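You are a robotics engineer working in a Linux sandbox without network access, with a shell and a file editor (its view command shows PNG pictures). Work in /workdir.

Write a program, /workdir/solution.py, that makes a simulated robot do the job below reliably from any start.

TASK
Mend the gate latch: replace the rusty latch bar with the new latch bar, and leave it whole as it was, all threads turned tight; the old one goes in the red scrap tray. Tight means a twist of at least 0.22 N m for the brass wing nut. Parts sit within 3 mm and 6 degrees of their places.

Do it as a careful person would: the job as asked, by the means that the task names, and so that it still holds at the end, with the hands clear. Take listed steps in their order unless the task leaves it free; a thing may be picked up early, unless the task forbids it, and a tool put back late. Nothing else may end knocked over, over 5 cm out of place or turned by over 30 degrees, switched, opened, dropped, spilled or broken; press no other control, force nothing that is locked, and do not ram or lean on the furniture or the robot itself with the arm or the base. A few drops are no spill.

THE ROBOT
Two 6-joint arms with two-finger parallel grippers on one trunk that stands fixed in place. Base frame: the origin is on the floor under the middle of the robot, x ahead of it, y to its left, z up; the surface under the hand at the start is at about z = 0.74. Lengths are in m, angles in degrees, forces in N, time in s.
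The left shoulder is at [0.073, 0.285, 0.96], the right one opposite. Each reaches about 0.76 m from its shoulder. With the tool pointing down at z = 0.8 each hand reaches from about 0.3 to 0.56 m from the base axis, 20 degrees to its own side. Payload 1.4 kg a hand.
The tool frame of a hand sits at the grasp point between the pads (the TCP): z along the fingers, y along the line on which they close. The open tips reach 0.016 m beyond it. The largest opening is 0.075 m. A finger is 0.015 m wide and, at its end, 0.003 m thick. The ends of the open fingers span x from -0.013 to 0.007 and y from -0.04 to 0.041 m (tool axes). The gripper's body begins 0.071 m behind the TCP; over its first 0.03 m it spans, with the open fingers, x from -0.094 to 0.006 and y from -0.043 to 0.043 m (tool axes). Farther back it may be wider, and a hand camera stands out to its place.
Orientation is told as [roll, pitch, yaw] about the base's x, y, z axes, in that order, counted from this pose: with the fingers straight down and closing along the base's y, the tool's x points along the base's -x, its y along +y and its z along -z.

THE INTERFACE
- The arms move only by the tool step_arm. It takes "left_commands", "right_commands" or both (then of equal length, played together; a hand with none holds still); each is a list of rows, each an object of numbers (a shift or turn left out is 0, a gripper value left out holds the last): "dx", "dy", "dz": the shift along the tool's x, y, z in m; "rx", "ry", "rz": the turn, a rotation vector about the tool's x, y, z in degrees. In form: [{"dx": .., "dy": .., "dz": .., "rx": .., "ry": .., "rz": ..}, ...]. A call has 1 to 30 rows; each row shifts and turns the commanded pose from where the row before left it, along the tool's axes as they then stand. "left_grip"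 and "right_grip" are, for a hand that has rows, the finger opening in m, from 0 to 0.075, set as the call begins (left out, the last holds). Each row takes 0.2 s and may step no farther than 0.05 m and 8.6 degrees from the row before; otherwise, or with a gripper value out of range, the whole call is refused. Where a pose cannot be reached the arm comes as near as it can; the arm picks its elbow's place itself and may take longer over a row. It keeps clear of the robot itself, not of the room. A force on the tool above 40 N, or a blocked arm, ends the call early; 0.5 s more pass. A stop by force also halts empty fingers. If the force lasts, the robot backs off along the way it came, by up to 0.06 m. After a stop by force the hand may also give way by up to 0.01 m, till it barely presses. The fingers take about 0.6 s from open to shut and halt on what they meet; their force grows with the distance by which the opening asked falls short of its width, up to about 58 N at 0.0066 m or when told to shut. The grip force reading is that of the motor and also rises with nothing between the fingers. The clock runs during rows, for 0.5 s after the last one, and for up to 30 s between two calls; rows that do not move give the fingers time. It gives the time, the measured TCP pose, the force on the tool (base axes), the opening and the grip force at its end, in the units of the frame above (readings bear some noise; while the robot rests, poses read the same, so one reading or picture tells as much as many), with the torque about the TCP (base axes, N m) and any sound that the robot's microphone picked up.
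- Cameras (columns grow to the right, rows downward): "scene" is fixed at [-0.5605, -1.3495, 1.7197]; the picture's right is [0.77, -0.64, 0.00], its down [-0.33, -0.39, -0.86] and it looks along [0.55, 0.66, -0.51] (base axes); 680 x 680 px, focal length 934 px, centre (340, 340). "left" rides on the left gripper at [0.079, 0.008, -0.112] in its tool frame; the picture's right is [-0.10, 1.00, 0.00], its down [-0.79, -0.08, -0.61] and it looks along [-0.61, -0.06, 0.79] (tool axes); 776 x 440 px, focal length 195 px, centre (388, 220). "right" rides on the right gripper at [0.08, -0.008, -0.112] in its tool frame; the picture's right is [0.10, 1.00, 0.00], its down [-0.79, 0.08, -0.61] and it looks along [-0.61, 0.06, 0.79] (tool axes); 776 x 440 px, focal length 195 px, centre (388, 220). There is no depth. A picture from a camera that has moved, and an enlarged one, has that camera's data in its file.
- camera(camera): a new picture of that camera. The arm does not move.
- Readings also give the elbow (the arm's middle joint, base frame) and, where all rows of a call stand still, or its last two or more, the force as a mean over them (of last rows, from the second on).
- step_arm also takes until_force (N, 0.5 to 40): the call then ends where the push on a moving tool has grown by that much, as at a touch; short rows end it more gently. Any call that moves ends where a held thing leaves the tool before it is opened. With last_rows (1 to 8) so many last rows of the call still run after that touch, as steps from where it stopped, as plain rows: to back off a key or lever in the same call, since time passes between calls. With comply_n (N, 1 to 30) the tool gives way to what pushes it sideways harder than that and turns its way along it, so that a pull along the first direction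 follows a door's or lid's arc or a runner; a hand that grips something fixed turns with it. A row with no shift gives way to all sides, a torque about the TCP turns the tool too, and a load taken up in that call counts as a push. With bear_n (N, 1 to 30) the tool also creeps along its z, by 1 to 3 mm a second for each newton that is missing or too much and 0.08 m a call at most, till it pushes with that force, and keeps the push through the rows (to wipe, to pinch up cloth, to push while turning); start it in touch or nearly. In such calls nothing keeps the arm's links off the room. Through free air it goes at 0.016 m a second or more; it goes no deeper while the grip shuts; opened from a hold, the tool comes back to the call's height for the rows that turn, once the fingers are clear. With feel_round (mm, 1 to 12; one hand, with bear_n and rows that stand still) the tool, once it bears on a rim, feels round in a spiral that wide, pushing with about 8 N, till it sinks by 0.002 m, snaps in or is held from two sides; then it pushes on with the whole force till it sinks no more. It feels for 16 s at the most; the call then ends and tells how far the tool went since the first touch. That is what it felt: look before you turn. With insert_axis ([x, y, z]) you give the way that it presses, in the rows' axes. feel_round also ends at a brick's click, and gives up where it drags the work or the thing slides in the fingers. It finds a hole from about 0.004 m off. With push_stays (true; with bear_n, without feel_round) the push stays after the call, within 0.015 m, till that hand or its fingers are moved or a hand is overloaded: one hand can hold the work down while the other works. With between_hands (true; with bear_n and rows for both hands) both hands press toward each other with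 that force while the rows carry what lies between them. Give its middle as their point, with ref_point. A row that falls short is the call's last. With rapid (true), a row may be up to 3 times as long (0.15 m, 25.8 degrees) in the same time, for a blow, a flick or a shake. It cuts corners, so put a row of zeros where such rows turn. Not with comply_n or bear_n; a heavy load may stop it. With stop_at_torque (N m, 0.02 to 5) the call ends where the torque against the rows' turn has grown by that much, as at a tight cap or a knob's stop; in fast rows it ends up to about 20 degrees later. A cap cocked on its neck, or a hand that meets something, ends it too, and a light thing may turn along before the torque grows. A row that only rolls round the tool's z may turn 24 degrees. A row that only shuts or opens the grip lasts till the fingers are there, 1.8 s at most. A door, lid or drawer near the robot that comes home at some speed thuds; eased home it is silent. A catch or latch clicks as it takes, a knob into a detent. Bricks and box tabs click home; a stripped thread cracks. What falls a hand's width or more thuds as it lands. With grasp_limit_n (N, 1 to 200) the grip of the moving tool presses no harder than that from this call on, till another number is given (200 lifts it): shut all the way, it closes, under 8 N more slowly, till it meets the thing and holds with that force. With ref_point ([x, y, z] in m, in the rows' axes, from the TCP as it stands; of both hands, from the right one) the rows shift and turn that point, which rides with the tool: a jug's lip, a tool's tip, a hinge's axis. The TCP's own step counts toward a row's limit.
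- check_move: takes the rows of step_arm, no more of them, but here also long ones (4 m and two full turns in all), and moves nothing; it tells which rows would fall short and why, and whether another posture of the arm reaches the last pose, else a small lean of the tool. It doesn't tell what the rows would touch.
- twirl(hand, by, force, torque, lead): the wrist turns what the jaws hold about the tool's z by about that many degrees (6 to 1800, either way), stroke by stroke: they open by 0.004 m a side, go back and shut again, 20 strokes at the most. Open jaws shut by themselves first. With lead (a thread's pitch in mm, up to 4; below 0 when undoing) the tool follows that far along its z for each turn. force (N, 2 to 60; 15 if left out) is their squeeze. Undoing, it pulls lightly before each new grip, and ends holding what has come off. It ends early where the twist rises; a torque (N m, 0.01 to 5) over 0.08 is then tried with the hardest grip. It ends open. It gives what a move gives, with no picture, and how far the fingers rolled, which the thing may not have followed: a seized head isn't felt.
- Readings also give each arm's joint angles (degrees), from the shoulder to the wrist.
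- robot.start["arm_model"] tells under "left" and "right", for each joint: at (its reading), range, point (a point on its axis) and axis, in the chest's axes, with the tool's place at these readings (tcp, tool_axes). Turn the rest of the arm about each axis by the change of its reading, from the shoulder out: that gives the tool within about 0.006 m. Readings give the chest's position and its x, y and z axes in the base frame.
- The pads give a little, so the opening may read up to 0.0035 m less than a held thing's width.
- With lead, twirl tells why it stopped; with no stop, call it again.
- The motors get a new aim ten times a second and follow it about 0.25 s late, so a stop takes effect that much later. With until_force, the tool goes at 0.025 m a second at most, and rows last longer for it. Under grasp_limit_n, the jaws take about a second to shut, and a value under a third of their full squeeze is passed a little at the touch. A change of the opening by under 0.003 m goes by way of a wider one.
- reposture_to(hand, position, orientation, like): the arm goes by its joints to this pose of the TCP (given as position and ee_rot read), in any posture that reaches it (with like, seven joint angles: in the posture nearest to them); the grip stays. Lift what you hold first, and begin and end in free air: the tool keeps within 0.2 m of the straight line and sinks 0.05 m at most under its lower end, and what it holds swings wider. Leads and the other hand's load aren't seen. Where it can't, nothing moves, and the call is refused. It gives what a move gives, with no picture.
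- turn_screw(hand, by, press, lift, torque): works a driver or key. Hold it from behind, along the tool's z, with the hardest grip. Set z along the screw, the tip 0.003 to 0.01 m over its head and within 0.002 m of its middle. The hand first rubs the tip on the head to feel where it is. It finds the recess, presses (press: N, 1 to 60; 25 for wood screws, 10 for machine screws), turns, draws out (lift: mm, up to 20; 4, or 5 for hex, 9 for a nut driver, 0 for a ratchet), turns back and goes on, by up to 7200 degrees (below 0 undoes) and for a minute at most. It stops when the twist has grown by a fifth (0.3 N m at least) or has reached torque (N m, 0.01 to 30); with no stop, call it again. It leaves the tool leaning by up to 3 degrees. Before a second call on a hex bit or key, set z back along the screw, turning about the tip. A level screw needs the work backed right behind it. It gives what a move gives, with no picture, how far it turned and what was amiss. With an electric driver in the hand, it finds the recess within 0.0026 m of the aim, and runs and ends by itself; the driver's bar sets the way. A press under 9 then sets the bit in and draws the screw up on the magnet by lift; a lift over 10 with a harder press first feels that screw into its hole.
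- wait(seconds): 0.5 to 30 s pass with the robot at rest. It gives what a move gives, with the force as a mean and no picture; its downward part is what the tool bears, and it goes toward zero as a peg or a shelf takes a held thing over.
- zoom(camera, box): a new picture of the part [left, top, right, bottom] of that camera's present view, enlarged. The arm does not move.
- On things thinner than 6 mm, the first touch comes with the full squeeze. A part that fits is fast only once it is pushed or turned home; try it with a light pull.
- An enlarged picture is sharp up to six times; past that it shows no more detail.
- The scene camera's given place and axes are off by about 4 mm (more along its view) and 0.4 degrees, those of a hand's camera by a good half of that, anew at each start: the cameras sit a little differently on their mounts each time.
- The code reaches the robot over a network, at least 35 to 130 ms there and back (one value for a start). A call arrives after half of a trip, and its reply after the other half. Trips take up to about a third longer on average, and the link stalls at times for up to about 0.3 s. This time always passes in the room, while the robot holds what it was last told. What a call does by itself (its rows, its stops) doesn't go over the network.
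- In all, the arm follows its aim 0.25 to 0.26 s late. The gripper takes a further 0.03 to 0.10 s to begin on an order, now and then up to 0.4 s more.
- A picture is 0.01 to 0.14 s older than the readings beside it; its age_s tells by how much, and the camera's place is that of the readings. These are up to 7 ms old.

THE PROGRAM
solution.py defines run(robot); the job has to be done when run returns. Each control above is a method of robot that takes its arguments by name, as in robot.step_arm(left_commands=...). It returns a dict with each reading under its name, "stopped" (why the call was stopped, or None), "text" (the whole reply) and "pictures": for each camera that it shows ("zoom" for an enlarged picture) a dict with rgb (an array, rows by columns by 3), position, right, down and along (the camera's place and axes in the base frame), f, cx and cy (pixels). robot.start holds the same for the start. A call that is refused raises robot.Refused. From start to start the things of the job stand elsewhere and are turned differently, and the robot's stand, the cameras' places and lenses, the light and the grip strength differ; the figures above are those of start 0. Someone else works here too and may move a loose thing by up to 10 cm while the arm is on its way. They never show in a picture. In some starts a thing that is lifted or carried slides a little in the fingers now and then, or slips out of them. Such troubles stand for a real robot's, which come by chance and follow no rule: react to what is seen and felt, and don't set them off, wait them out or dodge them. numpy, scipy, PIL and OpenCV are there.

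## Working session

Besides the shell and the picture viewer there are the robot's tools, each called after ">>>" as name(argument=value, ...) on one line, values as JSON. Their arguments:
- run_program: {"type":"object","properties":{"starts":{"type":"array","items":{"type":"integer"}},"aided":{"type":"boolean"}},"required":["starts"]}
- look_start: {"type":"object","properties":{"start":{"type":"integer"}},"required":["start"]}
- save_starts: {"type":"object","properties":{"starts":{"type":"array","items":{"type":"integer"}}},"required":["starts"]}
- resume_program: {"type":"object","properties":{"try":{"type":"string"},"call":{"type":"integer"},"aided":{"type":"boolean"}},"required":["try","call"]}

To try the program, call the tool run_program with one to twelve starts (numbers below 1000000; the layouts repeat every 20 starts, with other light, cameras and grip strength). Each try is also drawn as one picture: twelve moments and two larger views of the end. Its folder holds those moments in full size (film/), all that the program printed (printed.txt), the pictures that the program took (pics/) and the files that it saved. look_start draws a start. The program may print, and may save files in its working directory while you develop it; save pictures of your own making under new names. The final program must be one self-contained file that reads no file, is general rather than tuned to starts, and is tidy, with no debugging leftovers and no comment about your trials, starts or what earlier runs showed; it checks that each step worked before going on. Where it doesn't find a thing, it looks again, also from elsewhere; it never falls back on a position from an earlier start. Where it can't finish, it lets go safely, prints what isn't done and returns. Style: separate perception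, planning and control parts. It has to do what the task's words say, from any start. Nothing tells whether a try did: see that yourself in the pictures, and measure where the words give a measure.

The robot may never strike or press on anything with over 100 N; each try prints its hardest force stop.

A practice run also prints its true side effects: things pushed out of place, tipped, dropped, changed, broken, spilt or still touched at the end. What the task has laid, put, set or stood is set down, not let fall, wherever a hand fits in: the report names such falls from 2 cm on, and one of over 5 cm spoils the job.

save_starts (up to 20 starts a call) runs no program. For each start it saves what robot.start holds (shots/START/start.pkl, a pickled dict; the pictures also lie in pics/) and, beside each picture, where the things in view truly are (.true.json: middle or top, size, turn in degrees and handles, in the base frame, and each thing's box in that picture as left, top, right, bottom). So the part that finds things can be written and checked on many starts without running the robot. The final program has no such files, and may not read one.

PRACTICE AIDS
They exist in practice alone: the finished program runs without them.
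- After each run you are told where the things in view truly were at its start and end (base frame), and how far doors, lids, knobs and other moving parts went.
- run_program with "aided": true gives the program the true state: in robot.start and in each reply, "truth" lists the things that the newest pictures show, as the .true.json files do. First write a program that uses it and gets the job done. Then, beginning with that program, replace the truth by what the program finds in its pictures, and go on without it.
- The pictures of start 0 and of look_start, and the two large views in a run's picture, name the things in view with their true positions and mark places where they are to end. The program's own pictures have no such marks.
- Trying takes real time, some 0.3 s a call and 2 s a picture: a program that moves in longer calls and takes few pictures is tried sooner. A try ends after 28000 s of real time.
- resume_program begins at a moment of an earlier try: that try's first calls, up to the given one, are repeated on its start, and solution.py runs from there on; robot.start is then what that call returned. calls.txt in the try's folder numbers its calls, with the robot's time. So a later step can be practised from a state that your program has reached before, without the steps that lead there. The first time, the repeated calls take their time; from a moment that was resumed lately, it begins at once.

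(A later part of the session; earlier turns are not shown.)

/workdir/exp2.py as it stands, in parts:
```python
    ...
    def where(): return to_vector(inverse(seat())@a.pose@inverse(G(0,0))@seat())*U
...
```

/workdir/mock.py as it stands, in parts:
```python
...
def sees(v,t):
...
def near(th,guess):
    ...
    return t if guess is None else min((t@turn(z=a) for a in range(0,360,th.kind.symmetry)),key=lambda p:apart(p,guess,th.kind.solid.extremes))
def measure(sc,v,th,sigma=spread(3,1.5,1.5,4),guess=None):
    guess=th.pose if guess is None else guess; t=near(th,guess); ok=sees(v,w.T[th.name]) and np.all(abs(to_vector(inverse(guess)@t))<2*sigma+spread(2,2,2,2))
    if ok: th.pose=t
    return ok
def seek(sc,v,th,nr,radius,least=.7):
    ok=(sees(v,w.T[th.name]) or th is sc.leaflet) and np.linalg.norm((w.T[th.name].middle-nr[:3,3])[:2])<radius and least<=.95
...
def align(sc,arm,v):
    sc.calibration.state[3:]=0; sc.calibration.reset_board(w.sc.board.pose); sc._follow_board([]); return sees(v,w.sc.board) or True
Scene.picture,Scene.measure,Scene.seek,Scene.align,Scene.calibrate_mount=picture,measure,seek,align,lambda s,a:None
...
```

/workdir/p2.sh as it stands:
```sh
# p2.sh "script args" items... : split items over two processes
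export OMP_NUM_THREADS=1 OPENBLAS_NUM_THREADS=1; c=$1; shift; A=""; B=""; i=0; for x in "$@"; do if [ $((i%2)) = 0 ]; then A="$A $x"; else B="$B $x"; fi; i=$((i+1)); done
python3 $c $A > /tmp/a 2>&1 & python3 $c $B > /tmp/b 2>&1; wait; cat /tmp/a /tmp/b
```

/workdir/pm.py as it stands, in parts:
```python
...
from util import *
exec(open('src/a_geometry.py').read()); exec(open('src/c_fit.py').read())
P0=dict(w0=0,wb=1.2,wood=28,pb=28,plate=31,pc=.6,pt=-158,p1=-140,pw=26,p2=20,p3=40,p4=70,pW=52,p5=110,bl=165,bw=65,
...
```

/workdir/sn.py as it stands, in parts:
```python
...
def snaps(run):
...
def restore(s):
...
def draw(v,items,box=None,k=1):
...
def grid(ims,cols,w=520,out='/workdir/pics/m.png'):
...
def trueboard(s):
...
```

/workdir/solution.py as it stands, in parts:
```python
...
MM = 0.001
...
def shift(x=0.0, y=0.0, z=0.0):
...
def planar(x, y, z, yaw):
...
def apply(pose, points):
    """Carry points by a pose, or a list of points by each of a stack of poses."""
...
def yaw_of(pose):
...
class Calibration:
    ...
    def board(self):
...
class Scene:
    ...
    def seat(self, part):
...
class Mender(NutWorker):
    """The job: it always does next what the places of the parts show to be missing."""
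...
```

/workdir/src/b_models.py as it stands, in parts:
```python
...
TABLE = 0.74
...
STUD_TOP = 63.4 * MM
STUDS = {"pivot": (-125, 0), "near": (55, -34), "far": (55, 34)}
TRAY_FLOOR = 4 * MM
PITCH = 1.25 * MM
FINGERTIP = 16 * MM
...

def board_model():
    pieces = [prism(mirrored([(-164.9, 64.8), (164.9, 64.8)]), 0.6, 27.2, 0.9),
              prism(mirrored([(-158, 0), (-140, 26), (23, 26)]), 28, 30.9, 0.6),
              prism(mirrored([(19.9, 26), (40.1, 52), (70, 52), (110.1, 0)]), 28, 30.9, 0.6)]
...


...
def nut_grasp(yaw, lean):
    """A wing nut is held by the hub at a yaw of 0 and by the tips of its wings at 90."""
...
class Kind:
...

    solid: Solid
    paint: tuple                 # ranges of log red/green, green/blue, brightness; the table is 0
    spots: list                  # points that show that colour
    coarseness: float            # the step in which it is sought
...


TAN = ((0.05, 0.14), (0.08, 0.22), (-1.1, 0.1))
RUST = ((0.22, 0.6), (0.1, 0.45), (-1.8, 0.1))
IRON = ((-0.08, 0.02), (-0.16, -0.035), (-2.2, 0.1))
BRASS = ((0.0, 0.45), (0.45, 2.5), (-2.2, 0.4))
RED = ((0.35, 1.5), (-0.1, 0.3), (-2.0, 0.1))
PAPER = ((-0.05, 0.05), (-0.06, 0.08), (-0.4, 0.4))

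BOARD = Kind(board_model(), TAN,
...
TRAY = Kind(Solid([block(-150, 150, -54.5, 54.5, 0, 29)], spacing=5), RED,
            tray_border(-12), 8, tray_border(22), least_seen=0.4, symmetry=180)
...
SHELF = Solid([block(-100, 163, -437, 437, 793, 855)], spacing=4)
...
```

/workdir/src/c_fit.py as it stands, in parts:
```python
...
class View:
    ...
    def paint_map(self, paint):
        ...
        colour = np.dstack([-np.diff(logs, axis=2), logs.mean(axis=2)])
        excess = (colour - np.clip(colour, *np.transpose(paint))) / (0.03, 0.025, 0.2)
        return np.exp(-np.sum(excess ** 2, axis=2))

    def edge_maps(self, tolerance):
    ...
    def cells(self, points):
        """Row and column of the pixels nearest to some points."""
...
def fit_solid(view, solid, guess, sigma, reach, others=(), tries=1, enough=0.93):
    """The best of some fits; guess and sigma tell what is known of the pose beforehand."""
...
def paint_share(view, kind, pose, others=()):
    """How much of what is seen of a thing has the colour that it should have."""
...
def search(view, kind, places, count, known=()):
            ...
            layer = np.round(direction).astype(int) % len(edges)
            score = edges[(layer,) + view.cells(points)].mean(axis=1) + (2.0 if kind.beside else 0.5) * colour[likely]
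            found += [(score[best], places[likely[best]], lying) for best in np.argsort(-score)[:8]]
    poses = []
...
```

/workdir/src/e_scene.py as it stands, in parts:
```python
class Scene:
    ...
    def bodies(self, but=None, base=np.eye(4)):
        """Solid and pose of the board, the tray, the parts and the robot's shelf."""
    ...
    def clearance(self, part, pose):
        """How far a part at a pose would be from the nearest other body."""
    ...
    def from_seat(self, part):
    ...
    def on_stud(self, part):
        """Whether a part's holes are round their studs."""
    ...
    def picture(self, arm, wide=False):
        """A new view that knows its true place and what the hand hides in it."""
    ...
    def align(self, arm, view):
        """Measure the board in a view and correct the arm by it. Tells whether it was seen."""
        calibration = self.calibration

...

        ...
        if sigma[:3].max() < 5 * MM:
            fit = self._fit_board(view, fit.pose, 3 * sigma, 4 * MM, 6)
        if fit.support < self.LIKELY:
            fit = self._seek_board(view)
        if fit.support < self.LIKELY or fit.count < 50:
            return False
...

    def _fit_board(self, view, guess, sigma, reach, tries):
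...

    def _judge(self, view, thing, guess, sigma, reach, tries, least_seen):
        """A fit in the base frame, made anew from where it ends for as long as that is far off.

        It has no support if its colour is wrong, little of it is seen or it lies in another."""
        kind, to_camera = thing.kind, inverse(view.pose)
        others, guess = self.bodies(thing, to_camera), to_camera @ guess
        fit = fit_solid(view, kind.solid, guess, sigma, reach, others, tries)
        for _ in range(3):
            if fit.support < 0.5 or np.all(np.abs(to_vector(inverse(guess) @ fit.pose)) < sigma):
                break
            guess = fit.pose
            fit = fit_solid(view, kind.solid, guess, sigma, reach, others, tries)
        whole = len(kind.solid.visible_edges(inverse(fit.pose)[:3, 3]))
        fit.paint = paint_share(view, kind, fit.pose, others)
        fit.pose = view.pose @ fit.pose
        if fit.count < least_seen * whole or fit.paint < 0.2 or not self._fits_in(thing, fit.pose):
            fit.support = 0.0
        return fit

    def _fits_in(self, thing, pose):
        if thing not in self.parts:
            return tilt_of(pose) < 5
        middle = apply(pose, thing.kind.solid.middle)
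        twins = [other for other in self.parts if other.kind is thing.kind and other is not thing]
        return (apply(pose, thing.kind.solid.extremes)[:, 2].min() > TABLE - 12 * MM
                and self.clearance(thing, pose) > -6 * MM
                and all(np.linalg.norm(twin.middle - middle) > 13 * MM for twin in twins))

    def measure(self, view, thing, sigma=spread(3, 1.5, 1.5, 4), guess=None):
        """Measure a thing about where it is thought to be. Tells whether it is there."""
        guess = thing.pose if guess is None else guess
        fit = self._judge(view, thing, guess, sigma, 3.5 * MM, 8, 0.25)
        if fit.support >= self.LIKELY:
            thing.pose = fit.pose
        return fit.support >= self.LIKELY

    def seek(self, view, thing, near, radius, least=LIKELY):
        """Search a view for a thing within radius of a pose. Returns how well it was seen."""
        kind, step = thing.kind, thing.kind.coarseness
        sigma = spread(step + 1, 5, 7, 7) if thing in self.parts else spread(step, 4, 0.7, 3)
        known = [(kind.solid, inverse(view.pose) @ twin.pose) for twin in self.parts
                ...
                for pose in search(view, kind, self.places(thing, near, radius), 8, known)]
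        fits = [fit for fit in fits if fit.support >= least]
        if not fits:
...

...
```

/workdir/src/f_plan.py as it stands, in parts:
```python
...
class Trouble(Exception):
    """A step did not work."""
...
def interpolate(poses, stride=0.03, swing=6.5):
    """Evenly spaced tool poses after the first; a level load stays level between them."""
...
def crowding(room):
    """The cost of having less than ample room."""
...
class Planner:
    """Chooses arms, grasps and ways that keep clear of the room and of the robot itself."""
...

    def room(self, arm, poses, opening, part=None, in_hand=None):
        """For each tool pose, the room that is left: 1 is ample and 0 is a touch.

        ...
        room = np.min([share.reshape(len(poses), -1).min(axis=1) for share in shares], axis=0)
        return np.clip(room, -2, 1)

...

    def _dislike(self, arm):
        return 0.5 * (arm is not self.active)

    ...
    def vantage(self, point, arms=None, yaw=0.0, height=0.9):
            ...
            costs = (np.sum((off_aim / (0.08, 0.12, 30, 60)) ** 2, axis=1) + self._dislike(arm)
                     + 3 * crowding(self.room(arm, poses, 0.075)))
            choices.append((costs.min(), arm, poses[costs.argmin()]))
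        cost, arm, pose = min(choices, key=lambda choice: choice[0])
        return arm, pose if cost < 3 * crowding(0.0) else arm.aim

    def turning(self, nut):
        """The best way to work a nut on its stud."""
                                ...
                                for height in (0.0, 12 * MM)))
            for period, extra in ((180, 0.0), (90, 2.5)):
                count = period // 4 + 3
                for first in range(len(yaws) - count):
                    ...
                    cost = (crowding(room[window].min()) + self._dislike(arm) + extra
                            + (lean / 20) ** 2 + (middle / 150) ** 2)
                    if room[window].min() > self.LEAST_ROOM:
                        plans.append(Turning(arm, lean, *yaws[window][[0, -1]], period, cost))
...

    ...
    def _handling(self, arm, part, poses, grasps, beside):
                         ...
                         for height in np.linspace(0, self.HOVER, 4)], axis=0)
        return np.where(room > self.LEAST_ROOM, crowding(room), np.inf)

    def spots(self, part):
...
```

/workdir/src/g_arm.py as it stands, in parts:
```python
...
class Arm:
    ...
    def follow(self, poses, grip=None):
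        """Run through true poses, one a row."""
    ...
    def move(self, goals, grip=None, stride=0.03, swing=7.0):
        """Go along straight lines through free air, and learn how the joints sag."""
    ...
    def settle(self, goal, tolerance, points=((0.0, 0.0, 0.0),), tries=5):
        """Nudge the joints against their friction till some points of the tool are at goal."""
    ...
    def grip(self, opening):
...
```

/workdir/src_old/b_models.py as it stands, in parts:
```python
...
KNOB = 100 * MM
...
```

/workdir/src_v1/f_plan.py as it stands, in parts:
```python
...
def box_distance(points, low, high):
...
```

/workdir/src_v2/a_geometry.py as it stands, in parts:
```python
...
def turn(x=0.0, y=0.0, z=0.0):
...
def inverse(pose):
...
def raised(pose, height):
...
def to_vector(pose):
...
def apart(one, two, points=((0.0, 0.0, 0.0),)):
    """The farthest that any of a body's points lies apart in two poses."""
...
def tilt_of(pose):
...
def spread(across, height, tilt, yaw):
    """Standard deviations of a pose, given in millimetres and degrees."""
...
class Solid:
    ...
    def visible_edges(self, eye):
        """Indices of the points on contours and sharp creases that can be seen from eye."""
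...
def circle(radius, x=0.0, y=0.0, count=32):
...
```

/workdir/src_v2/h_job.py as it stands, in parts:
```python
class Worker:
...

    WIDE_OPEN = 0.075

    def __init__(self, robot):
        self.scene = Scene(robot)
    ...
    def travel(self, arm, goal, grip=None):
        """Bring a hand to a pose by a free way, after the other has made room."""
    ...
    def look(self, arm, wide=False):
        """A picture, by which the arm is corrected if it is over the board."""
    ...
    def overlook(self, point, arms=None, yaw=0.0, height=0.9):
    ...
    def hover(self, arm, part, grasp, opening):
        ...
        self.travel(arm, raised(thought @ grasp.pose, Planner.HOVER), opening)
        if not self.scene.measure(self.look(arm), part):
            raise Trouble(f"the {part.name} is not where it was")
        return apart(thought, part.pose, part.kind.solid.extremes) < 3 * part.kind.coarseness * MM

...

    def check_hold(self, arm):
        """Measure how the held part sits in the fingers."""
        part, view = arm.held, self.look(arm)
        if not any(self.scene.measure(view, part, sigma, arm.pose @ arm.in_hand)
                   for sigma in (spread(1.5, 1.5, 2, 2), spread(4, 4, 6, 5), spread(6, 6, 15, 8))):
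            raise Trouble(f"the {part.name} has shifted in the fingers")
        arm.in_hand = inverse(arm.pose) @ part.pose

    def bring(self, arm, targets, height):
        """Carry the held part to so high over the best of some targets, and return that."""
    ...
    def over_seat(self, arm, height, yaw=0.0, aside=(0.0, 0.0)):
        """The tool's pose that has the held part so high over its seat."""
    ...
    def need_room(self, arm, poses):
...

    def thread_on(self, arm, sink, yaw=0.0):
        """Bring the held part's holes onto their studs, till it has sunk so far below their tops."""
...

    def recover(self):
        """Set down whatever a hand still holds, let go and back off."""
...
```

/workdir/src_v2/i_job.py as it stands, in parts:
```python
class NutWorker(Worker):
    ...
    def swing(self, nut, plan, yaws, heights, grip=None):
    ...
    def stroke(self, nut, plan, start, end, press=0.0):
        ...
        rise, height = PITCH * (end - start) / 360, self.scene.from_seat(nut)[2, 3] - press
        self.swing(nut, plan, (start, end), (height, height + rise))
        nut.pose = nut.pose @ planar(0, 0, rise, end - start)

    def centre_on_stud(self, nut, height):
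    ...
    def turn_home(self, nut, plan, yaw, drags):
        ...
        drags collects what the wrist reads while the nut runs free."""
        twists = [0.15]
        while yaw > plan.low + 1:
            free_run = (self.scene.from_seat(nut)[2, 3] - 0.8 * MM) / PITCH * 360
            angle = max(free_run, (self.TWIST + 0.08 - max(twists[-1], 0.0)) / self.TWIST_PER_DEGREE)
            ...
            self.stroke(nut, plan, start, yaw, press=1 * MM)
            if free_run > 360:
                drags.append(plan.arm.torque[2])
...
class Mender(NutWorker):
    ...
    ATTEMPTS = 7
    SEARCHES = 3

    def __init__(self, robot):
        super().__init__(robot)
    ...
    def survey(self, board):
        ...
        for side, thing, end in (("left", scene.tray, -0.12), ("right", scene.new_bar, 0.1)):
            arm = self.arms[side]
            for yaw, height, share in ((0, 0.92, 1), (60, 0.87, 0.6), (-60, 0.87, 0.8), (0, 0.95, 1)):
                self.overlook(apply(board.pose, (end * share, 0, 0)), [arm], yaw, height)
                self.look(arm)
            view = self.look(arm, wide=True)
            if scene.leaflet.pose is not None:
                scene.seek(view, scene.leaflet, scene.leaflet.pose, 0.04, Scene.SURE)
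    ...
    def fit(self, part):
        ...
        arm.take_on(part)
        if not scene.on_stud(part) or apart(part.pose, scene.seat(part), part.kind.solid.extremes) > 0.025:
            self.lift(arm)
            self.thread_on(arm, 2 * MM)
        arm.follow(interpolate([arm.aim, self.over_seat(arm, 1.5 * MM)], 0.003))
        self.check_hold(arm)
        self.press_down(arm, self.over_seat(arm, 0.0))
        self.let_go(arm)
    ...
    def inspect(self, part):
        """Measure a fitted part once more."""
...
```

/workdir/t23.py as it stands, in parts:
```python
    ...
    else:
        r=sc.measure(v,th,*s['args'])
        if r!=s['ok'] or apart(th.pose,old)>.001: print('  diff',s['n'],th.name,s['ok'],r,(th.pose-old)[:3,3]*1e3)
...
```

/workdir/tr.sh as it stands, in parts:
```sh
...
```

```bash
cd /workdir; time sh p2.sh "t24.py 30" $(ls runs|grep -E '^010')
```

```text
010_start22 [ 2.3 -2.1 -0.4] 0 2 2 1 2 2 2 1 1 1 1 1 1
      [ 0.3  0.  -0.2  0.8  3.  -3.8] [-0.3  0.2  0.5  0.8 -0.5  0.9]
010_start25 [-0.1 -2.2 -0.3] 1 1 1 2 1 1 2 S1 2 2 2 1 2 1 2 1
      [-0.3  0.4 -0.1 -0.2  0.1  2.2] [-0.2  0.2  0.2 -1.2 -0.8 -0.5]
010_start28 [-0.8 -0.6  0.1] 1 2 1 S0 1 1 S1 1 2 1 1 1 1 1
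      [ 0.   0.5  0.1 -2.  -0.  -0.4] [-0.4  0.5  0.1 -2.1 -1.6 -4.6]
010_start30 [-0.3 -0.6 -0.1] 1 1 2 2 0 1 2 S1 2 3 1 S0 1 2 1
      [ 0.1  0.2 -0.1  0.5  0.4  2.9] [-0.8  0.9 -0.5 -0.7 -2.  -1. ]
010_start34 [ 0.9 -1.  -0.2] 1 3 2 1 1 1 2 2 1 1 1 2 1
      [-0.4  0.4  0.2  5.6 -1.   1. ] [ 0.   0.6 -0.2 -1.9  0.7  3.1]
010_start36 [ 0.3  0.4 -0.1] 2 3 S0 3 3 1 1 S0 2 2 1 1 1 2 2 2 2
      [ 0.1 -0.1  1.1 -0.5  0.6 -1.7] [ 0.6  0.6  0.7  3.7  2.1 -4. ]
010_start23 [ 1.4 -1.2  0.3] 1 1 1 1 2 1 2 1 1 1 1 1 1
      [0.4 0.4 0.1 0.6 2.6 0.2] [-0.4  0.6 -0.6 -1.3 -1.2  0.2]
010_start27 [ 1.7 -1.   0.2] 1 3 2 1 2 1 1 2 3 3 1 1 2
      [ 0.4  0.2  0.2  1.   0.6 -7. ] [ 0.4  0.3 -0.3  4.3  0.7 -1. ]
010_start29 [-0.7 -0.7 -0. ] 1 1 2 1 S0 2 2 1 1 2 2 2 1 1
      [ 0.1  0.1  0.2  0.5  0.8 -1.1] [-0.4  0.4  0.2 -1.6 -1.8 -0.2]
010_start32 [-0.5 -0.8 -0.2] 1 2 S0 2 1 S0 1 1 1
      [0.5 0.2 0.5 2.5 1.7 0. ] [-0.   0.4  0.4  1.8 -1.   2.8]
010_start35 [ 0.5 -0.8 -0.1] 0 1 1 1 1 1 1 S1 2 1 1 1 2 1
      [ 0.2  0.3  0.2  2.4  0.2 -2. ] [-0.1  0.3  0.2  0.  -0.   0.8]
010_start39 [ 2.1  0.7 -0.5] 1 1 1 1 1 1 2 2 2 1 1 1 1
      [-0.5  0.   0.1  1.8 -1.   1.6] [ 0.2  0.1  0.4 -1.9  2.1 -0.6]
real	0m20.862s
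user	0m40.780s
sys	0m0.519s
```

```bash
cd /workdir; cat t16.py; python3 - <<'E'
from sub import *
sub('src/f_plan.py','''    def _dislike(self, arm):
''','''    def shading(self, arm, poses, part=None, point=None, width=0.04):
        """The cost of having the shelf or a bar's knob near the camera's line of sight.

        The camera looks at the fingertips and at part, or else at point and so wide round it."""
        poses, shares = np.array(poses), np.linspace(0.1, 0.85, 16)[:, None]
        ends = apply(poses, [(0, 0, FINGERTIP)]) if point is None else point
        eyes = apply(poses, [arm.given_mount[:3, 3]])
        line = eyes + shares * (ends - eyes)
        clear = [box_distance(line, SHELF.low, SHELF.high) / width]
        clear += [(np.linalg.norm(line - apply(bar.pose, KNOB), axis=-1) - 13 * MM) / 0.02
                  for bar in (self.scene.rusty_bar, self.scene.new_bar)
                  if bar is not part and bar.pose is not None and point is None]
        return 0.7 * crowding(np.min(clear / shares.T, axis=(0, 2)).clip(0))

    def _dislike(self, arm):
''',
'''                     + 3 * crowding(self.room(arm, poses, 0.075)))
            choices.append((costs.min(), arm, poses[costs.argmin()]))
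        cost, arm, pose = min(choices, key=lambda choice: choice[0])
        return arm, pose if cost < 3 * crowding(0.0) else arm.aim
''','''                     + self.shading(arm, poses, point=point, width=0.08))
            room = self.room(arm, poses, 0.075)
            costs = np.where(room > 0, costs + 3 * crowding(room), np.inf)
            choices.append((costs.min(), arm, poses[costs.argmin()]))
        cost, arm, pose = min(choices, key=lambda choice: choice[0])
        return arm, pose if cost < np.inf else arm.aim
''',
'''            for period, extra in ((180, 0.0), (90, 2.5)):
''','''            shading = self.shading(arm, poses)
            for period, extra in ((180, 0.0), (90, 2.5)):
''',
'''                            + (lean / 20) ** 2 + (middle / 150) ** 2)
''','''                            + shading[window].max() + (lean / 20) ** 2 + (middle / 150) ** 2)
''',
'''        return np.where(room > self.LEAST_ROOM, crowding(room), np.inf)
''','''        cost = crowding(room) + self.shading(arm, poses, part)
        return np.where(room > self.LEAST_ROOM, cost, np.inf)
''')
sub('src/b_models.py','TRAY_FLOOR = 4 * MM\n','KNOB = np.array([100, 0, 27]) * MM\nTRAY_FLOOR = 4 * MM\n')
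E
sh mk.sh
cat > t34.py <<'E'
import sys,pickle
from solution import *
from util import truth
np.set_printoptions(suppress=True, linewidth=200, precision=1)
def world(s):
    class R: start=pickle.load(open(f'shots/{s}/start.pkl','rb'))
    m=Mender(R); sc=m.scene; T=truth(s)
    P=lambda n,dx=0,dy=0:planar(*T[n]['centre'][:2],TABLE,T[n]['yaw']+dy)@shift(dx)
    sc.board.pose=P('latch board'); sc.leaflet.pose=P('gate latch leaflet'); sc.tray.pose=P('red scrap tray',0,90)
    for p in sc.parts: p.pose=sc.seat(p)
    sc.new_bar.pose=P('new latch bar',-.115); return m
if __name__=='__main__':
  for s in map(int,sys.argv[1:]):
    m=world(s); sc=m.scene; pl=m.planner
    for nut in sc.nuts:
        p=pl.turning(nut); seat=sc.seat(nut); yaws=np.linspace(p.low,p.high,7); poses=np.array([seat@nut_grasp(y,p.lean).pose for y in yaws])
        if p.cost>1.2: print(s,nut.name[:4],seat[:2,3]*1e3,p.arm.side,p.lean,p.period,round(p.low+yaw_of(seat)),f'c{p.cost:.1f}','room',round(pl.room(p.arm,poses,.046,nut).min(),2),pl.shading(p.arm,poses))
E
sh par.sh t34.py
```

```text
import pickle,time,sys
from solution import *
from util import truth
np.set_printoptions(suppress=True, linewidth=200, precision=0)
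def setup(s):
    st=pickle.load(open(f'shots/{s%20}/start.pkl','rb')); T=truth(s)
    class R: start=st
    m=Mender(R); sc=m.scene
    P=lambda n,dx=0,dy=0:planar(*T[n]['centre'][:2],TABLE,T[n]['yaw']+dy)@shift(dx)
    sc.board.pose=P('latch board'); sc.leaflet.pose=P('gate latch leaflet'); sc.tray.pose=P('red scrap tray',0,90)
    for p in sc.parts: p.pose=sc.seat(p)
    sc.new_bar.pose=P('new latch bar',-.115); return m
def plan(m):
    sc=m.scene; pl=m.planner
    def tr(p,tg,arms=None,gr=None):
        t=pl.transfer(p,tg,arms,gr)
        if not t: raise Trouble(p.name)
        pl.active=t.arm; g=t.grasp.pose; a,b=hand_angles(p.pose@g),hand_angles(t.target@g)
        if p.kind is NUT: print(f'>{(inverse(sc.board.pose)@t.target)[:2,3]*1e3}c{t.cost:.1f}',end=' ')
        else:
            w,r=pl.route(t.arm,p.pose@g,t.target@g,t.grasp.width,p,inverse(g))
            print(f'|{p.name[:3]} {t.arm.side[0]}{a[1]:.0f} y{a[2]:.0f}>{b[2]:.0f} c{t.cost:.1f}'+(f' r{r:.1f}' if r<.8 else '')+('*' if len(w)>2 else ''),end='')
        p.pose=t.target
    try:
        for n in sc.nuts:
            t=pl.turning(n); pl.active=t.arm; print(f'|{t.arm.side[0]}{t.lean} /{t.period} c{t.cost:.1f}',end=''); n.pose=raised(n.pose,.02); t.arm.held=n
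            tr(n,pl.free_spots(n),[t.arm],[nut_grasp(t.high,t.lean)]); t.arm.held=None
        for p in(sc.strap,sc.rosette): tr(p,pl.free_spots(p))
        tr(sc.rusty_bar,pl.tray_spots(sc.rusty_bar)); tr(sc.new_bar,[(sc.seat(sc.new_bar),0)])
    except Trouble as e: print('FAIL',e,end='')
if __name__=='__main__':
  for s in map(int,sys.argv[1:]):
    t0=time.time(); print(s,end=''); plan(setup(s)); print(f' {time.time()-t0:.0f}s')
3 pivo [411.  115.3] left -8 90 -48 c3.2 room 1.0 [0. 0. 0. 0. 0. 0. 0.]
5 near [ 210.3 -189.5] right 8 90 -48 c2.8 room 1.0 [0.  0.  0.1 0.2 0.  0.  0. ]
9 pivo [227.6  -7.2] right -8 180 -52 c1.7 room 0.78 [0.  0.4 0.4 0.  0.  0.  0. ]
9 near [ 219.  -190.2] right 8 90 -48 c2.7 room 1.0 [0. 0. 0. 0. 0. 0. 0.]
10 near [ 189.5 -155.2] right 24 90 -48 c14.4 room 0.13 [1.1 1.3 1.4 1.3 1.2 1.  0.8]
12 pivo [194.3 -29.6] right 24 90 -48 c7.3 room 0.52 [0.4 0.5 0.6 0.6 0.5 0.4 0.3]
15 near [ 221.7 -196.8] right 0 180 -92 c1.5 room 0.65 [0. 0. 0. 0. 0. 0. 0.]
16 pivo [218.5 -18.8] right 8 90 -48 c2.7 room 1.0 [0. 0. 0. 0. 0. 0. 0.]
```

```bash
cd /workdir; cat > t35.py <<'E'
from t34 import *
import inspect,textwrap,solution as S
src=textwrap.dedent(inspect.getsource(Planner.room)).replace('return np.clip(room, -2, 1)','return [s.min() for s in shares]').replace('def room','def parts')
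exec(src,S.__dict__)
m=world(10); sc=m.scene; pl=m.planner; nut=sc.nuts[1]; seat=sc.seat(nut)
for side in m.arms:
  for lean in (16,20,24,28,32,36,40):
    for lo in (-48,):
        poses=np.array([raised(seat@nut_grasp(y-yaw_of(seat),lean).pose,h) for y in np.linspace(lo,lo+96,25) for h in (0,.012)])
        print(side,lean,np.array(S.parts(pl,m.arms[side],poses,.046,nut)),pl.shading(m.arms[side],poses).max().round(1))
E
python3 t35.py; grep -E "turning|==" runs/010_start30/trace.txt | head; sh tr.sh 010_start30 112 117 | cut -c1-150
```

```text
left 16 [-1.  -5.4 23.4 -1.6  3.8 20.1  0.   2.8  5.7 21.8  1.4  1.4] 3.8
left 20 [-1.  -1.7 23.4 -1.9  3.1 20.2  0.   3.3  5.5 20.6  2.4  1.5] 2.1
left 24 [-1.  -5.1 23.4 -2.3  2.6 20.2  0.   3.7  5.3 19.4  2.4  1.4] 1.3
left 28 [-1.  -5.  23.4 -2.8  2.1 20.2  0.   4.2  5.2 18.3  2.4  1.5] 1.1
left 32 [-1.  -2.7 23.4 -2.8  1.9 20.3  0.   4.6  4.9 17.3  1.9  1.3] 0.9
left 36 [-1.  -3.8 23.4 -2.8  1.4 20.3  0.   4.9  4.4 16.4  1.7  1.3] 0.7
left 40 [-1.  -3.6 23.4 -2.8  1.7 20.3  0.   5.2  4.  15.7  1.4  1.3  1.4] 0.5
right 16 [ 1.   3.5 23.4  0.2  2.2 20.1  0.   9.4  4.  16.9  1.4  1.4] 4.0
right 20 [ 1.   3.7 23.4  0.3  2.5 20.2  0.1  9.2  3.5 15.8  2.4  1.5] 2.3
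right 24 [ 1.   3.6 23.4  0.3  2.7 20.2  0.1  9.1  2.9 14.8  2.4  1.4] 1.4
right 28 [ 1.   3.1 23.4  0.3  2.8 20.2  0.1  8.9  2.4 14.   2.4  1.5] 1.1
right 32 [ 1.   2.6 23.4  0.3  2.9 20.3  0.1  8.5  1.9 13.2  1.9  1.3] 0.9
right 36 [ 1.   2.2 23.4  0.3  2.9 20.3  0.1  8.2  1.5 12.5  1.7  1.3] 0.7
right 40 [ 1.   1.7 23.4  0.3  2.9 20.3  0.1  7.9  1.1 11.9  1.4  1.3  1.4] 0.6
[2 0s] == find latch board
[3 0s] == survey latch board
[23 35s] == find new bar
[25 45s] == unscrew pivot wing nut
[25 45s]   turning right 0 180 51 239 c0.1
[114 195s] == unscrew near wing nut
[114 195s]   turning right 24 90 71 167 c6.8
[119 202s] == find latch board
[121 204s] == find near wing nut
[126 214s] == find latch board
[112 194s] arm r 1 at [248.4 37. 789.2 0.9 0.2 9.8] off [-1.9 3.4 1.9 0.8 0.4 0.1] o46.5 F [0. -0.4 -0.6] T0.01
[113 195s] arm r 4 at [247. 35. 818.7 0.4 0.7 9.9] off [-3.3 1.4 -0.6 0.2 0.8 0.2] o46.5 F [1.7 0.8 -0.9] T0.02
[114 195s] align right True ['0.95/161/True'] [247.1 -114.8 740. 0. -111.1] err[6.1 1.2 0.] yaw-0.1 tilt0
[114 195s] measure pivot wing nut True [(0.89, 129)] [-15.9 -48.3 -25.2 0.7 -150.3] err[5.6 1. 0.2] yaw0.6 tilt0
[114 195s] == unscrew near wing nut
[114 195s] turning right 24 90 71 167 c6.8
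[115 198s] arm r 8 at [198. -154.1 846.6 -0.1 23.6 -21.1] off [-0.9 1.1 -0. -0.2 -0.3 -0.] o46.5 F [3. 1.7 -0.7] T-0.02
[116 198s] align right False [] [247.1 -114.8 740. 0. -111.1] err[6.1 1.2 0.] yaw-0.1 tilt0
[116 198s] TROUBLE the latch board is not where it was
[116 198s] -- recover
[116 198s] -- let_go right
[117 200s] arm r 1 at [197.2 -152.3 847.1 -0.1 23.6 -21.3] off [-0.9 1.8 0.4 -0.1 -0. -0.1] o46.5 F [2.7 -0.3 -0.3] T0.01
```

```bash
cd /workdir; python3 - <<'E'
from sub import *
sub('src/b_models.py','''    paint: tuple                 # ranges of log red/green, green/blue, brightness; the table is 0
''','''    paint: list                  # its usual colour, and then any that it takes on in the shade
''','''TAN = ((0.05, 0.14), (0.08, 0.22), (-1.1, 0.1))
RUST = ((0.22, 0.6), (0.1, 0.45), (-1.8, 0.1))
IRON = ((-0.08, 0.02), (-0.16, -0.035), (-2.2, 0.1))
BRASS = ((0.0, 0.45), (0.45, 2.5), (-2.2, 0.4))
RED = ((0.35, 1.5), (-0.1, 0.3), (-2.0, 0.1))
PAPER = ((-0.05, 0.05), (-0.06, 0.08), (-0.4, 0.4))
''','''# A colour is given by ranges of log red/green, log green/blue and log brightness; the table is 0.
TAN = [((0.05, 0.14), (0.08, 0.22), (-1.1, 0.1))]
RUST = [((0.22, 0.6), (0.1, 0.45), (-1.8, 0.1))]
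IRON = [((-0.08, 0.02), (-0.16, -0.035), (-2.2, 0.1)), ((-0.08, 0.03), (-0.1, 0.04), (-2.3, -1.1))]
BRASS = [((0.0, 0.45), (0.45, 2.5), (-2.2, 0.4))]
RED = [((0.35, 1.5), (-0.1, 0.3), (-2.0, 0.1))]
PAPER = [((-0.05, 0.05), (-0.06, 0.08), (-0.4, 0.4))]
''')
sub('src/c_fit.py','''        excess = (colour - np.clip(colour, *np.transpose(paint))) / (0.03, 0.025, 0.2)
        return np.exp(-np.sum(excess ** 2, axis=2))
''','''        excesses = [(colour - np.clip(colour, *np.transpose(ranges))) / (0.03, 0.025, 0.2)
                    for ranges in paint]
        return np.max([0.55 ** rank * np.exp(-np.sum(excess ** 2, axis=2))
                       for rank, excess in enumerate(excesses)], axis=0)
''','''            score = edges[(layer,) + view.cells(points)].mean(axis=1) + (2.0 if kind.beside else 0.5) * colour[likely]
''','''            score = (edges[(layer,) + view.cells(points)].mean(axis=1)
                     + (2.0 if kind.beside else 0.5) * colour[likely])
''')
sub('src/e_scene.py','''        """Measure the board in a view and correct the arm by it. Tells whether it was seen."""
''','''        """Correct the arm by the board in its view. False if the board ought to show but does not."""
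''','''            fit = self._fit_board(view, fit.pose, 3 * sigma, 4 * MM, 6)
''','''            fit = self._fit_board(view, fit.pose, 3 * sigma, 4 * MM, 6)
            if fit.count < (50 if fit.support >= self.LIKELY else 120):
                return True
''')
cut('src/e_scene.py','    def _judge','    def seek','''    def _judge(self, view, thing, guess, sigma, reach, tries, least_seen):
        """A fit in the base frame, made anew from where it ends for as long as that is far off.

        It has no support if little of the thing is seen or it could not lie like that."""
        kind, to_camera = thing.kind, inverse(view.pose)
        others, guess = self.bodies(thing, to_camera), to_camera @ guess
        fit = fit_solid(view, kind.solid, guess, sigma, reach, others, tries)
        for _ in range(3):
            if fit.support < 0.5 or np.all(np.abs(to_vector(inverse(guess) @ fit.pose)) < sigma):
                break
            guess = fit.pose if thing in self.parts else to_camera @ on_table(view.pose @ fit.pose)
            again = fit_solid(view, kind.solid, guess, sigma, reach, others, tries)
            if again.support * again.count < 0.97 * fit.support * fit.count:
                break
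            fit = again
        whole = len(kind.solid.visible_edges(inverse(fit.pose)[:3, 3]))
        fit.paint = paint_share(view, kind, fit.pose, others)
        fit.pose = view.pose @ fit.pose
        if fit.count < least_seen * whole or not self._fits_in(thing, fit.pose):
            fit.support = 0.0
        return fit

    def _fits_in(self, thing, pose):
        if thing not in self.parts:
            return tilt_of(pose) < 5 and abs(pose[2, 3] - TABLE) < 0.02
        middle = apply(pose, thing.kind.solid.middle)
        twins = [other for other in self.parts if other.kind is thing.kind and other is not thing]
        return (apply(pose, thing.kind.solid.extremes)[:, 2].min() > TABLE - 12 * MM
                and self.clearance(thing, pose) > -6 * MM
                and all(np.linalg.norm(twin.middle - middle) > 13 * MM for twin in twins))

    def measure(self, view, thing, sigma=spread(3, 1.5, 1.5, 4), guesses=None):
        """Measure a thing about where it is thought to be. Tells whether it is there."""
        fit = max((self._judge(view, thing, guess, sigma, 3.5 * MM, 8, 0.25)
                   for guess in guesses or [thing.pose]), key=lambda each: each.support)
        if fit.support >= self.LIKELY:
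            thing.pose = fit.pose
        return fit.support >= self.LIKELY

    def measure_held(self, view, arm):
        """Measure the part in a hand; it may have slid, or swung about the line of the grip."""
        part, pinch = arm.held, arm.pose @ shift(z=FINGERTIP - 4 * MM)
        guesses = [pinch @ turn(y=angle) @ inverse(pinch) @ arm.pose @ arm.in_hand
                   for angle in sorted(range(-36, 37, 3), key=abs)]
        return (self.measure(view, part, spread(1.5, 1.5, 2, 2), guesses[:1])
                or self.measure(view, part, spread(3, 3, 2, 3), guesses))

''')
sub('src/e_scene.py','if fit.support >= least]','if fit.support >= least and fit.paint > 0.2]')
sub('src/b_models.py','''

def board_model():''','''

def on_table(pose):
    return planar(*pose[:2, 3], TABLE, yaw_of(pose))


def board_model():''')
cut('src/h_job.py','    def check_hold','    def bring','''    def check_hold(self, arm):
        """Measure how the held part sits in the fingers."""
        if not self.scene.measure_held(self.look(arm), arm):
            raise Trouble(f"the {arm.held.name} has shifted in the fingers")
        arm.in_hand = inverse(arm.pose) @ arm.held.pose

''')
cut('src/h_job.py','    def thread_on','    def recover','''    def work_down(self, arm, height, slack, yaw=0.0):
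        """Lower the held part along its studs till it is within slack of a height over its seat.

        Where it sticks, it is rubbed round toward the studs' axes. Tells whether it got there."""
        part, scene = arm.held, self.scene
        holes, aside = np.array(part.kind.holes) * MM, np.zeros(2)
        way = interpolate([arm.aim, self.over_seat(arm, height, yaw)], 1.5 * MM)
        for _ in range(6):
            self.need_room(arm, [raised(way[-1], slack)])
            arm.follow(way)
            self.check_hold(arm)
            seen = apply(scene.from_seat(part), holes)
            if scene.on_stud(part) and seen[:, 2].max() < height + slack:
                return True
            aside = np.clip(aside - 0.8 * seen[:, :2].mean(axis=0), -4 * MM, 4 * MM)
            way = [self.over_seat(arm, height, yaw, aside + step) for step in self.RUB]
        return False

    def thread_on(self, arm, sink, yaw=0.0):
        """Bring the held part's holes onto their studs, and so far below the tops of these."""
        part = arm.held
        mouth, holes = STUD_TOP - part.seat[2, 3], np.array(part.kind.holes) * MM
        self.need_room(arm, [self.over_seat(arm, mouth + 10 * MM, yaw)])
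        self.travel(arm, self.over_seat(arm, mouth + 10 * MM, yaw))
        for _ in range(3):
            self.check_hold(arm)
            way = [self.over_seat(arm, mouth + height * MM, yaw) for height in (4, 2)]
            self.need_room(arm, way)
            arm.move(way, stride=0.004)
            self.check_hold(arm)
            arm.settle(self.over_seat(arm, mouth + MM, yaw), 0.5 * MM, apply(arm.in_hand, holes))
            if self.work_down(arm, mouth - 5.5 * MM, 5.5 * MM - sink, yaw):
                return
            arm.move([raised(arm.aim, 15 * MM)], stride=0.004)
        raise Trouble(f"the {part.name} does not go onto its stud")

''')
sub('src/h_job.py','''    WIDE_OPEN = 0.075
''','''    WIDE_OPEN = 0.075
    RUB = np.r_[circle(1.0 * MM, count=8), np.zeros((1, 2))]
''')
sub('src/i_job.py','''            self.thread_on(arm, 2 * MM)
        arm.follow(interpolate([arm.aim, self.over_seat(arm, 1.5 * MM)], 0.003))
        self.check_hold(arm)
''','''            self.thread_on(arm, 3 * MM)
        for height in np.arange(1.5 * MM, max(scene.from_seat(part)[2, 3], 2 * MM), 7 * MM)[::-1]:
            if not self.work_down(arm, height, 3 * MM):
                raise Trouble(f"the {part.name} sticks on its stud")
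''','''        if not scene.on_stud(part) or apart(part.pose, scene.seat(part), part.kind.solid.extremes) > 0.025:
''','''        astray = apart(part.pose, scene.seat(part), part.kind.solid.extremes)
        if astray > 0.025 or not scene.on_stud(part):
''','''        self.swing(nut, plan, (start, end), (height, height + rise))
        nut.pose = nut.pose @ planar(0, 0, rise, end - start)
''','''        width = plan.arm.opening
        self.swing(nut, plan, (start, end), (height, height + rise))
        nut.pose = nut.pose @ planar(0, 0, rise, end - start)
        if abs(plan.arm.opening - width) > 2 * MM:
            raise Trouble(f"the fingers have slipped off the {nut.name}")
''','twists = [0.15]','twists = [0.26]','- 0.8 * MM) / PITCH','- 1.4 * MM) / PITCH','if free_run > 360:','if free_run > 270:',
'''        if not self.scene.measure(self.look(arm), part):
            raise Trouble(f"the {part.name} is not as it was left")
''','''        if not self.scene.measure(self.look(arm), part, spread(1, 0.5, 0.7, 3)):
            raise Trouble(f"the {part.name} is not as it was left")
''')
cut('src/i_job.py','''            arm = self.arms[side]
            for yaw, height, share''','''            view = self.look(arm, wide=True)
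            if scene.leaflet''','''            arm, sightings = self.arms[side], 0
            for yaw, height, share in self.SURVEY_VIEWS:
                self.overlook(apply(board.pose, (end * share, 0, 0)), [arm], yaw, height)
                views = (scene.picture(arm, wide) for wide in (False, True))
                sightings += any(scene.align(arm, view) for view in views)
            if sightings < 3:
                raise Trouble(f"the {side} camera does not make out the latch board")
''')
sub('src/i_job.py','''    SEARCHES = 3
''','''    SEARCHES = 3
    SURVEY_VIEWS = ((0, 0.92, 1.0), (60, 0.87, 0.6), (-60, 0.87, 0.8), (0, 0.95, 1.0))
''')
sub('mock.py','''def measure(sc,v,th,sigma=spread(3,1.5,1.5,4),guess=None):
    guess=th.pose if guess is None else guess; t=near(th,guess); ok=sees(v,w.T[th.name]) and np.all(abs(to_vector(inverse(guess)@t))<2*sigma+spread(2,2,2,2))
    if ok: th.pose=t
    return ok
''','''def measure(sc,v,th,sigma=spread(3,1.5,1.5,4),guesses=None):
    for guess in guesses or [th.pose]:
        t=near(th,guess); ok=sees(v,w.T[th.name]) and np.all(abs(to_vector(inverse(guess)@t))<2*sigma+spread(2,2,2,2))
        if ok: th.pose=t; break
    return ok
''','sc.calibration.state[3:]=0; sc.calibration.reset','sc.calibration.state[3:]=0; sc.calibration.reset')
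sub('t23.py',"r=sc.measure(v,th,*s['args'])","a=list(s['args']); a[1:]=[g if isinstance(g,list) else [g] for g in a[1:]]; r=sc.measure(v,th,*a)")
E
sh mk.sh; time sh p2.sh t23.py 010_start23 010_start25 010_start34 010_start35 010_start22 010_start28
```

```text
010_start23 3 leaflet 0.9445603610701967 0.94 [-0. -0. -0.]  3.2s
010_start23 13 leaflet 0.8786619474171004 0.88 [ 0.6 -2.5  0. ]  2.8s
010_start23 13 scrap tray 0.980330477802508 0.98 [-1.3 -0.6  1.2]  2.1s
010_start23 23 leaflet 0.9049896338104548 0.9 [-0. -0. -0.]  2.8s
010_start23 23 new bar 0.7593808710557858 0.76 [0. 0. 0.] [461.8  36.2 -38.5] 4.0s
010_start23 25 new bar 0.9341242371306246 0.93 [0. 0. 0.] [464.1  34.5 -38.9] 2.2s
010_start23 393 scrap tray 0.9750000206475169 0.97 [-0.1 -0.   0. ]  2.2s
010_start23 407 scrap tray 0.9189636863685327 0.92 [-3.1  0.4  1.9]  4.2s
010_start23 461 new bar 0.7795686196252244 0.78 [0. 0. 0.] [-0.3 -0.4  0.4] 2.8s
010_start23 462 new bar 0.7921194137287472 0.79 [0. 0. 0.] [-0.1 -0.4  0. ] 4.2s
010_start23 464 new bar 0.8509146692762537 0.85 [0. 0. 0.] [-0.5 -0.1  0. ] 3.1s
  diff 490 rosette False True [ 1.9  1.3 -1.4]
  diff 490 rosette False True [ 2.   1.3 -1.5]
  diff 490 rosette False True [ 2.1  1.2 -1.5]
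  diff 492 rosette False True [0.7 0.3 0.1]
  diff 492 rosette False True [ 0.8  0.2 -0. ]
  diff 492 rosette False True [ 0.8  0.2 -0.1]
010_start23 499 rosette 0.9258143934083084 0.93 [0. 0. 0.] [114.1  52.3 -17.1] 1.4s
010_start23 832 near wing nut 0.8665402492000037 0.87 [0. 0. 0.] [-0.2  0.4  0. ] 1.4s
  diff 956 rosette False True [-0.6 -0.1  0.6]
010_start23 961 rosette 0.0 0.0   1.0s
010_start23 962 rosette 0.0 0.0   1.1s
010_start23 964 rosette 0.0 0.0   1.0s
010_start23 965 rosette 0.0 0.0   1.1s
010_start23 968 rosette 0.7319133545698537 0.71 [ 0.1  0.1 -0. ] [0.2 0.2 0. ] 1.0s
010_start23 969 rosette 0.0 0.0   1.4s
  diff 971 strap False True [ 0.1  0.1 -0.4]
010_start23 976 strap 0.7186575704546603 0.0   1.6s
010_start23 977 strap 0.0 0.0   1.9s
010_start23 979 strap 0.8493941634577805 0.85 [0. 0. 0.] [-0.7  0.4  0.7] 1.8s
220 76.13519287109375
010_start34 3 leaflet 0.9579733456489167 0.95 [-0.1 -0.2 -0.2]  2.7s
010_start34 13 leaflet 0.8706280821501777 0.88 [-0.1  0.  -0. ]  3.2s
010_start34 13 scrap tray 0.9769038321442565 0.99 [-1.1 -0.3  0.7]  1.7s
010_start34 23 leaflet 0.9357960152223819 0.94 [ 0. -0. -0.]  2.8s
010_start34 23 new bar 0.8372136415448853 0.84 [0. 0. 0.] [422.3  -8.9 -38.5] 4.2s
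  diff 306 rosette True True [ 0.3  0.4 -1. ]
010_start34 315 scrap tray 0.9747899159703792 0.97 [-0.1 -0.   0. ]  1.1s
010_start34 329 scrap tray 0.9077204924789595 0.9 [2.7 0.2 0.8]  3.3s
010_start34 337 rusty bar 0.9345114256439943 0.93 [0. 0. 0.] [-130.8  111.8  -29.4] 2.2s
161 41.459848165512085
010_start22 3 leaflet 0.8337785083446194 0.84 [-0.3 -0.1  0.1]  2.1s
010_start22 13 leaflet 0.0 0.0   3.0s
010_start22 13 scrap tray 0.9524448999559865 0.0   2.2s
010_start22 23 leaflet 0.8672065543829455 0.87 [-0.9 -1.8  0.1]  3.0s
010_start22 23 new bar 0.8849463730056252 0.88 [0. 0. 0.] [ 396.1 -146.6  -40.1] 4.2s
010_start22 317 scrap tray 0.9936708860759493 0.99 [-0.2 -0.   0. ]  1.5s
010_start22 330 scrap tray 0.9631531678714549 0.96 [0.1 0.  0. ]  2.4s
159 37.077841997146606
010_start25 3 leaflet 0.9626790065911793 0.96 [-0.1 -0.1  0. ]  2.5s
010_start25 13 leaflet 0.8830315837883681 0.88 [0. 0. 0.]  2.1s
010_start25 13 scrap tray 0.9651863949996008 0.97 [-1.7 -0.7  1.4]  1.5s
010_start25 23 leaflet 0.9873225136530104 0.99 [ 1.3  2.2 -0.9]  1.9s
010_start25 23 new bar 0.0 0.83  [400.5  13.4 -43.2] 4.5s
010_start25 25 new bar 0.0 0.0   2.5s
010_start25 26 new bar 0.9075085359332021 0.91 [0. 0. 0.] [400.9  11.8 -40.2] 3.8s
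010_start25 379 scrap tray 0.987108962104765 0.99 [-0.2  0.   0. ]  1.6s
010_start25 393 scrap tray 0.9290212063822642 0.92 [-36.1   0.5   1.5]  2.9s
  diff 430 rosette False True [-0.1  0.1  0.1]
010_start25 435 rosette 0.9431196343767005 0.94 [0. 0. 0.] [ 49.8 -49.3 -16.9] 0.7s
188 47.34456181526184
010_start35 3 leaflet 0.9223829404511087 0.92 [-0.1 -0.1 -0. ]  3.5s
010_start35 13 leaflet 0.8888049368448275 0.89 [ 0.1  0.1 -0.3]  3.4s
010_start35 13 scrap tray 0.9555953595184922 0.95 [-1.5 -0.7  1.5]  2.0s
010_start35 23 leaflet 0.9155420135278967 0.92 [0. 0. 0.]  2.8s
010_start35 23 new bar 0.7865918653086175 0.79 [0. 0. 0.] [440.4  31.2 -38.9] 4.0s
010_start35 25 new bar 0.8934791291614085 0.89 [0. 0. 0.] [440.4  28.3 -36.5] 2.1s
  diff 311 rosette True True [-4.  -0.1  6.2]
010_start35 320 scrap tray 0.9747899159663865 0.97 [0. 0. 0.]  1.3s
010_start35 334 scrap tray 0.827266830712133 0.84 [-32.4   4.8  40.6]  4.2s
010_start35 357 rusty bar 0.9265854552767262 0.93 [0. 0. 0.] [-184.6   60.7  -35.3] 1.9s
010_start35 359 scrap tray 0.972134976094529 0.97 [-0. -0. -0.]  1.7s
010_start35 742 strap 0.0 0.0   1.4s
010_start35 743 strap 0.0 0.0   1.6s
010_start35 745 strap 0.761000808315 0.76 [0. 0. 0.] [-0.1 -0.3  0.1] 1.9s
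010_start35 746 strap 0.0 0.0   1.6s
010_start35 748 strap 0.0 0.0   1.6s
010_start35 749 strap 0.0 0.0   1.8s
169 58.71709632873535
010_start28 3 leaflet 0.9769250790849263 0.98 [0. 0. 0.]  2.8s
010_start28 13 leaflet 0.9332346327815082 0.93 [ 0.5  0.4 -0.7]  3.7s
010_start28 13 scrap tray 0.7910207650436758 0.77 [-0.2 -0.4  0.8]  4.9s
010_start28 23 leaflet 0.9798680779745225 0.98 [0. 0. 0.]  2.1s
010_start28 23 new bar 0.8058144832248882 0.81 [0. 0. 0.] [399.5 259.5 -39.3] 4.1s
010_start28 25 scrap tray 0.9704815382896772 0.97 [-0.1  0.  -0. ]  1.3s
010_start28 27 new bar 0.8897216250745664 0.89 [0. 0. 0.] [398.7 266.6 -34.5] 2.1s
010_start28 317 scrap tray 0.9904761904761905 0.99 [-25.2  -0.1   0.3]  1.1s
010_start28 329 scrap tray 0.9214916418965413 0.92 [-0.1  0.  -0. ]  4.0s
162 45.13576579093933
real	2m35.231s
user	4m54.308s
sys	0m6.598s
```

```bash
cd /workdir; cat > t36.py <<'E'
from sn import *
ims=[]
for run in sys.argv[1:]:
  st=int(run.split('start')[1]); T=truth(st); B=trueboard(st)
  for s in snaps(run):
    if s['name']!='scrap tray': continue
    sc,v,th=restore(s); true=sc.board.pose@inverse(B)@planar(*T['red scrap tray']['centre'][:2],TABLE,0)
    r=sc.seek(v,th,*s['args']); e=(th.pose-true)[:3,3]*1e3 if r else None
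    print(run,s['n'],round(r,2),e,'old',(s['after']-true)[:3,3]*1e3 if s['ok'] else '')
    if not r or abs(e).max()>9:
        im=draw(v,[(TRAY.solid,true)]+[(TRAY.solid,th.pose)]*bool(r)); cv2.putText(im,f'{st} {s["n"]}',(5,25),0,.9,(255,255,0),2); cv2.imwrite(f'pics/tr_{st}_{s["n"]}.png',im[...,::-1])
E
rm -f pics/tr_*; sh p2.sh t36.py $(ls runs|grep ^010); python3 -c "
from sn import *
grid([cv2.imread(f)[...,::-1] for f in sorted(glob.glob('pics/tr_*'))],3,600)"
```

```text
010_start22 13 0.0 None old [-19.3   2.4  -1.8]
010_start22 317 0.99 [-21.4   4.6  -1.6] old [-21.3   4.6  -1.6]
010_start22 330 0.96 [0.6 2.9 1.4] old [0.5 2.9 1.4]
010_start25 13 0.97 [ 2.9  4.  -3.8] old [ 4.6  4.9 -5.2]
010_start25 379 0.99 [ 5.2  5.5 -0.4] old [ 5.4  5.5 -0.4]
010_start25 393 0.92 [-30.    4.4   2.7] old [6.1 3.4 1.2]
010_start28 13 0.77 [21.2  7.5 -7.7] old [21.4  8.1 -8.5]
010_start28 25 0.97 [1.4 5.4 2. ] old [1.5 5.5 2. ]
010_start28 317 0.99 [-20.5   4.6   1. ] old [4.7 4.7 0.8]
010_start28 329 0.92 [0.7 3.4 5. ] old [0.8 3.4 5.1]
010_start30 13 0.98 [ 5.4  5.4 -8.2] old [ 6.8  6.6 -9.7]
010_start34 13 0.99 [ 2.7  2.9 -2.8] old [ 3.7  3.3 -3.5]
010_start34 315 0.97 [ 2.5  3.1 -2.7] old [ 2.6  3.1 -2.7]
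010_start34 329 0.9 [2.3 1.9 3.1] old [-0.1  1.8  2.3]
010_start36 13 0.85 [ 6.5  3.4 -5.9] old 
010_start36 25 0.0 None old 
010_start36 26 1.0 [ 8.8 11.2 -9.2] old [ 31.1  12.8 -11.5]
010_start23 13 0.98 [ 1.4  3.7 -3.1] old [ 2.7  4.5 -4.3]
010_start23 393 0.97 [ 3.4  4.1 -3.6] old [ 3.5  4.1 -3.7]
010_start23 407 0.92 [ 0.8  1.1 -1.8] old [ 3.8  0.6 -3.7]
010_start27 16 0.95 [ 4.1  3.7 -4.1] old [ 6.   4.5 -5.6]
010_start27 364 0.98 [-22.8   9.9  -3.7] old [-22.7  10.   -3.8]
010_start27 379 0.92 [ 1.3  1.7 -2.8] old [ 1.5  1.8 -2.8]
010_start29 20 0.88 [ 5.8  2.7 -4.6] old [30.7  3.8 -6.4]
010_start29 32 0.97 [-0.6  3.   6. ] old [-0.6  3.   6. ]
010_start35 13 0.95 [ 1.4  3.  -3.6] old [ 2.8  3.9 -5.1]
010_start35 320 0.97 [ 3.7  2.9 -3.9] old [ 3.7  2.9 -3.9]
010_start35 334 0.84 [-18.3  -3.2  -8.3] old [ 13.8  -8.1 -48.9]
010_start35 359 0.97 [ 3.3  2.9 -4.4] old [ 3.3  2.9 -4.4]
010_start39 13 0.94 [ 1.5  2.9 -3. ] old [ 2.5  3.6 -4.1]
010_start39 323 0.97 [ 4.   4.9 -4. ] old [ 4.1  4.9 -4. ]
010_start39 337 0.89 [ 1.5  4.1 -1.4] old [-0.9  3.9 -1.1]
```

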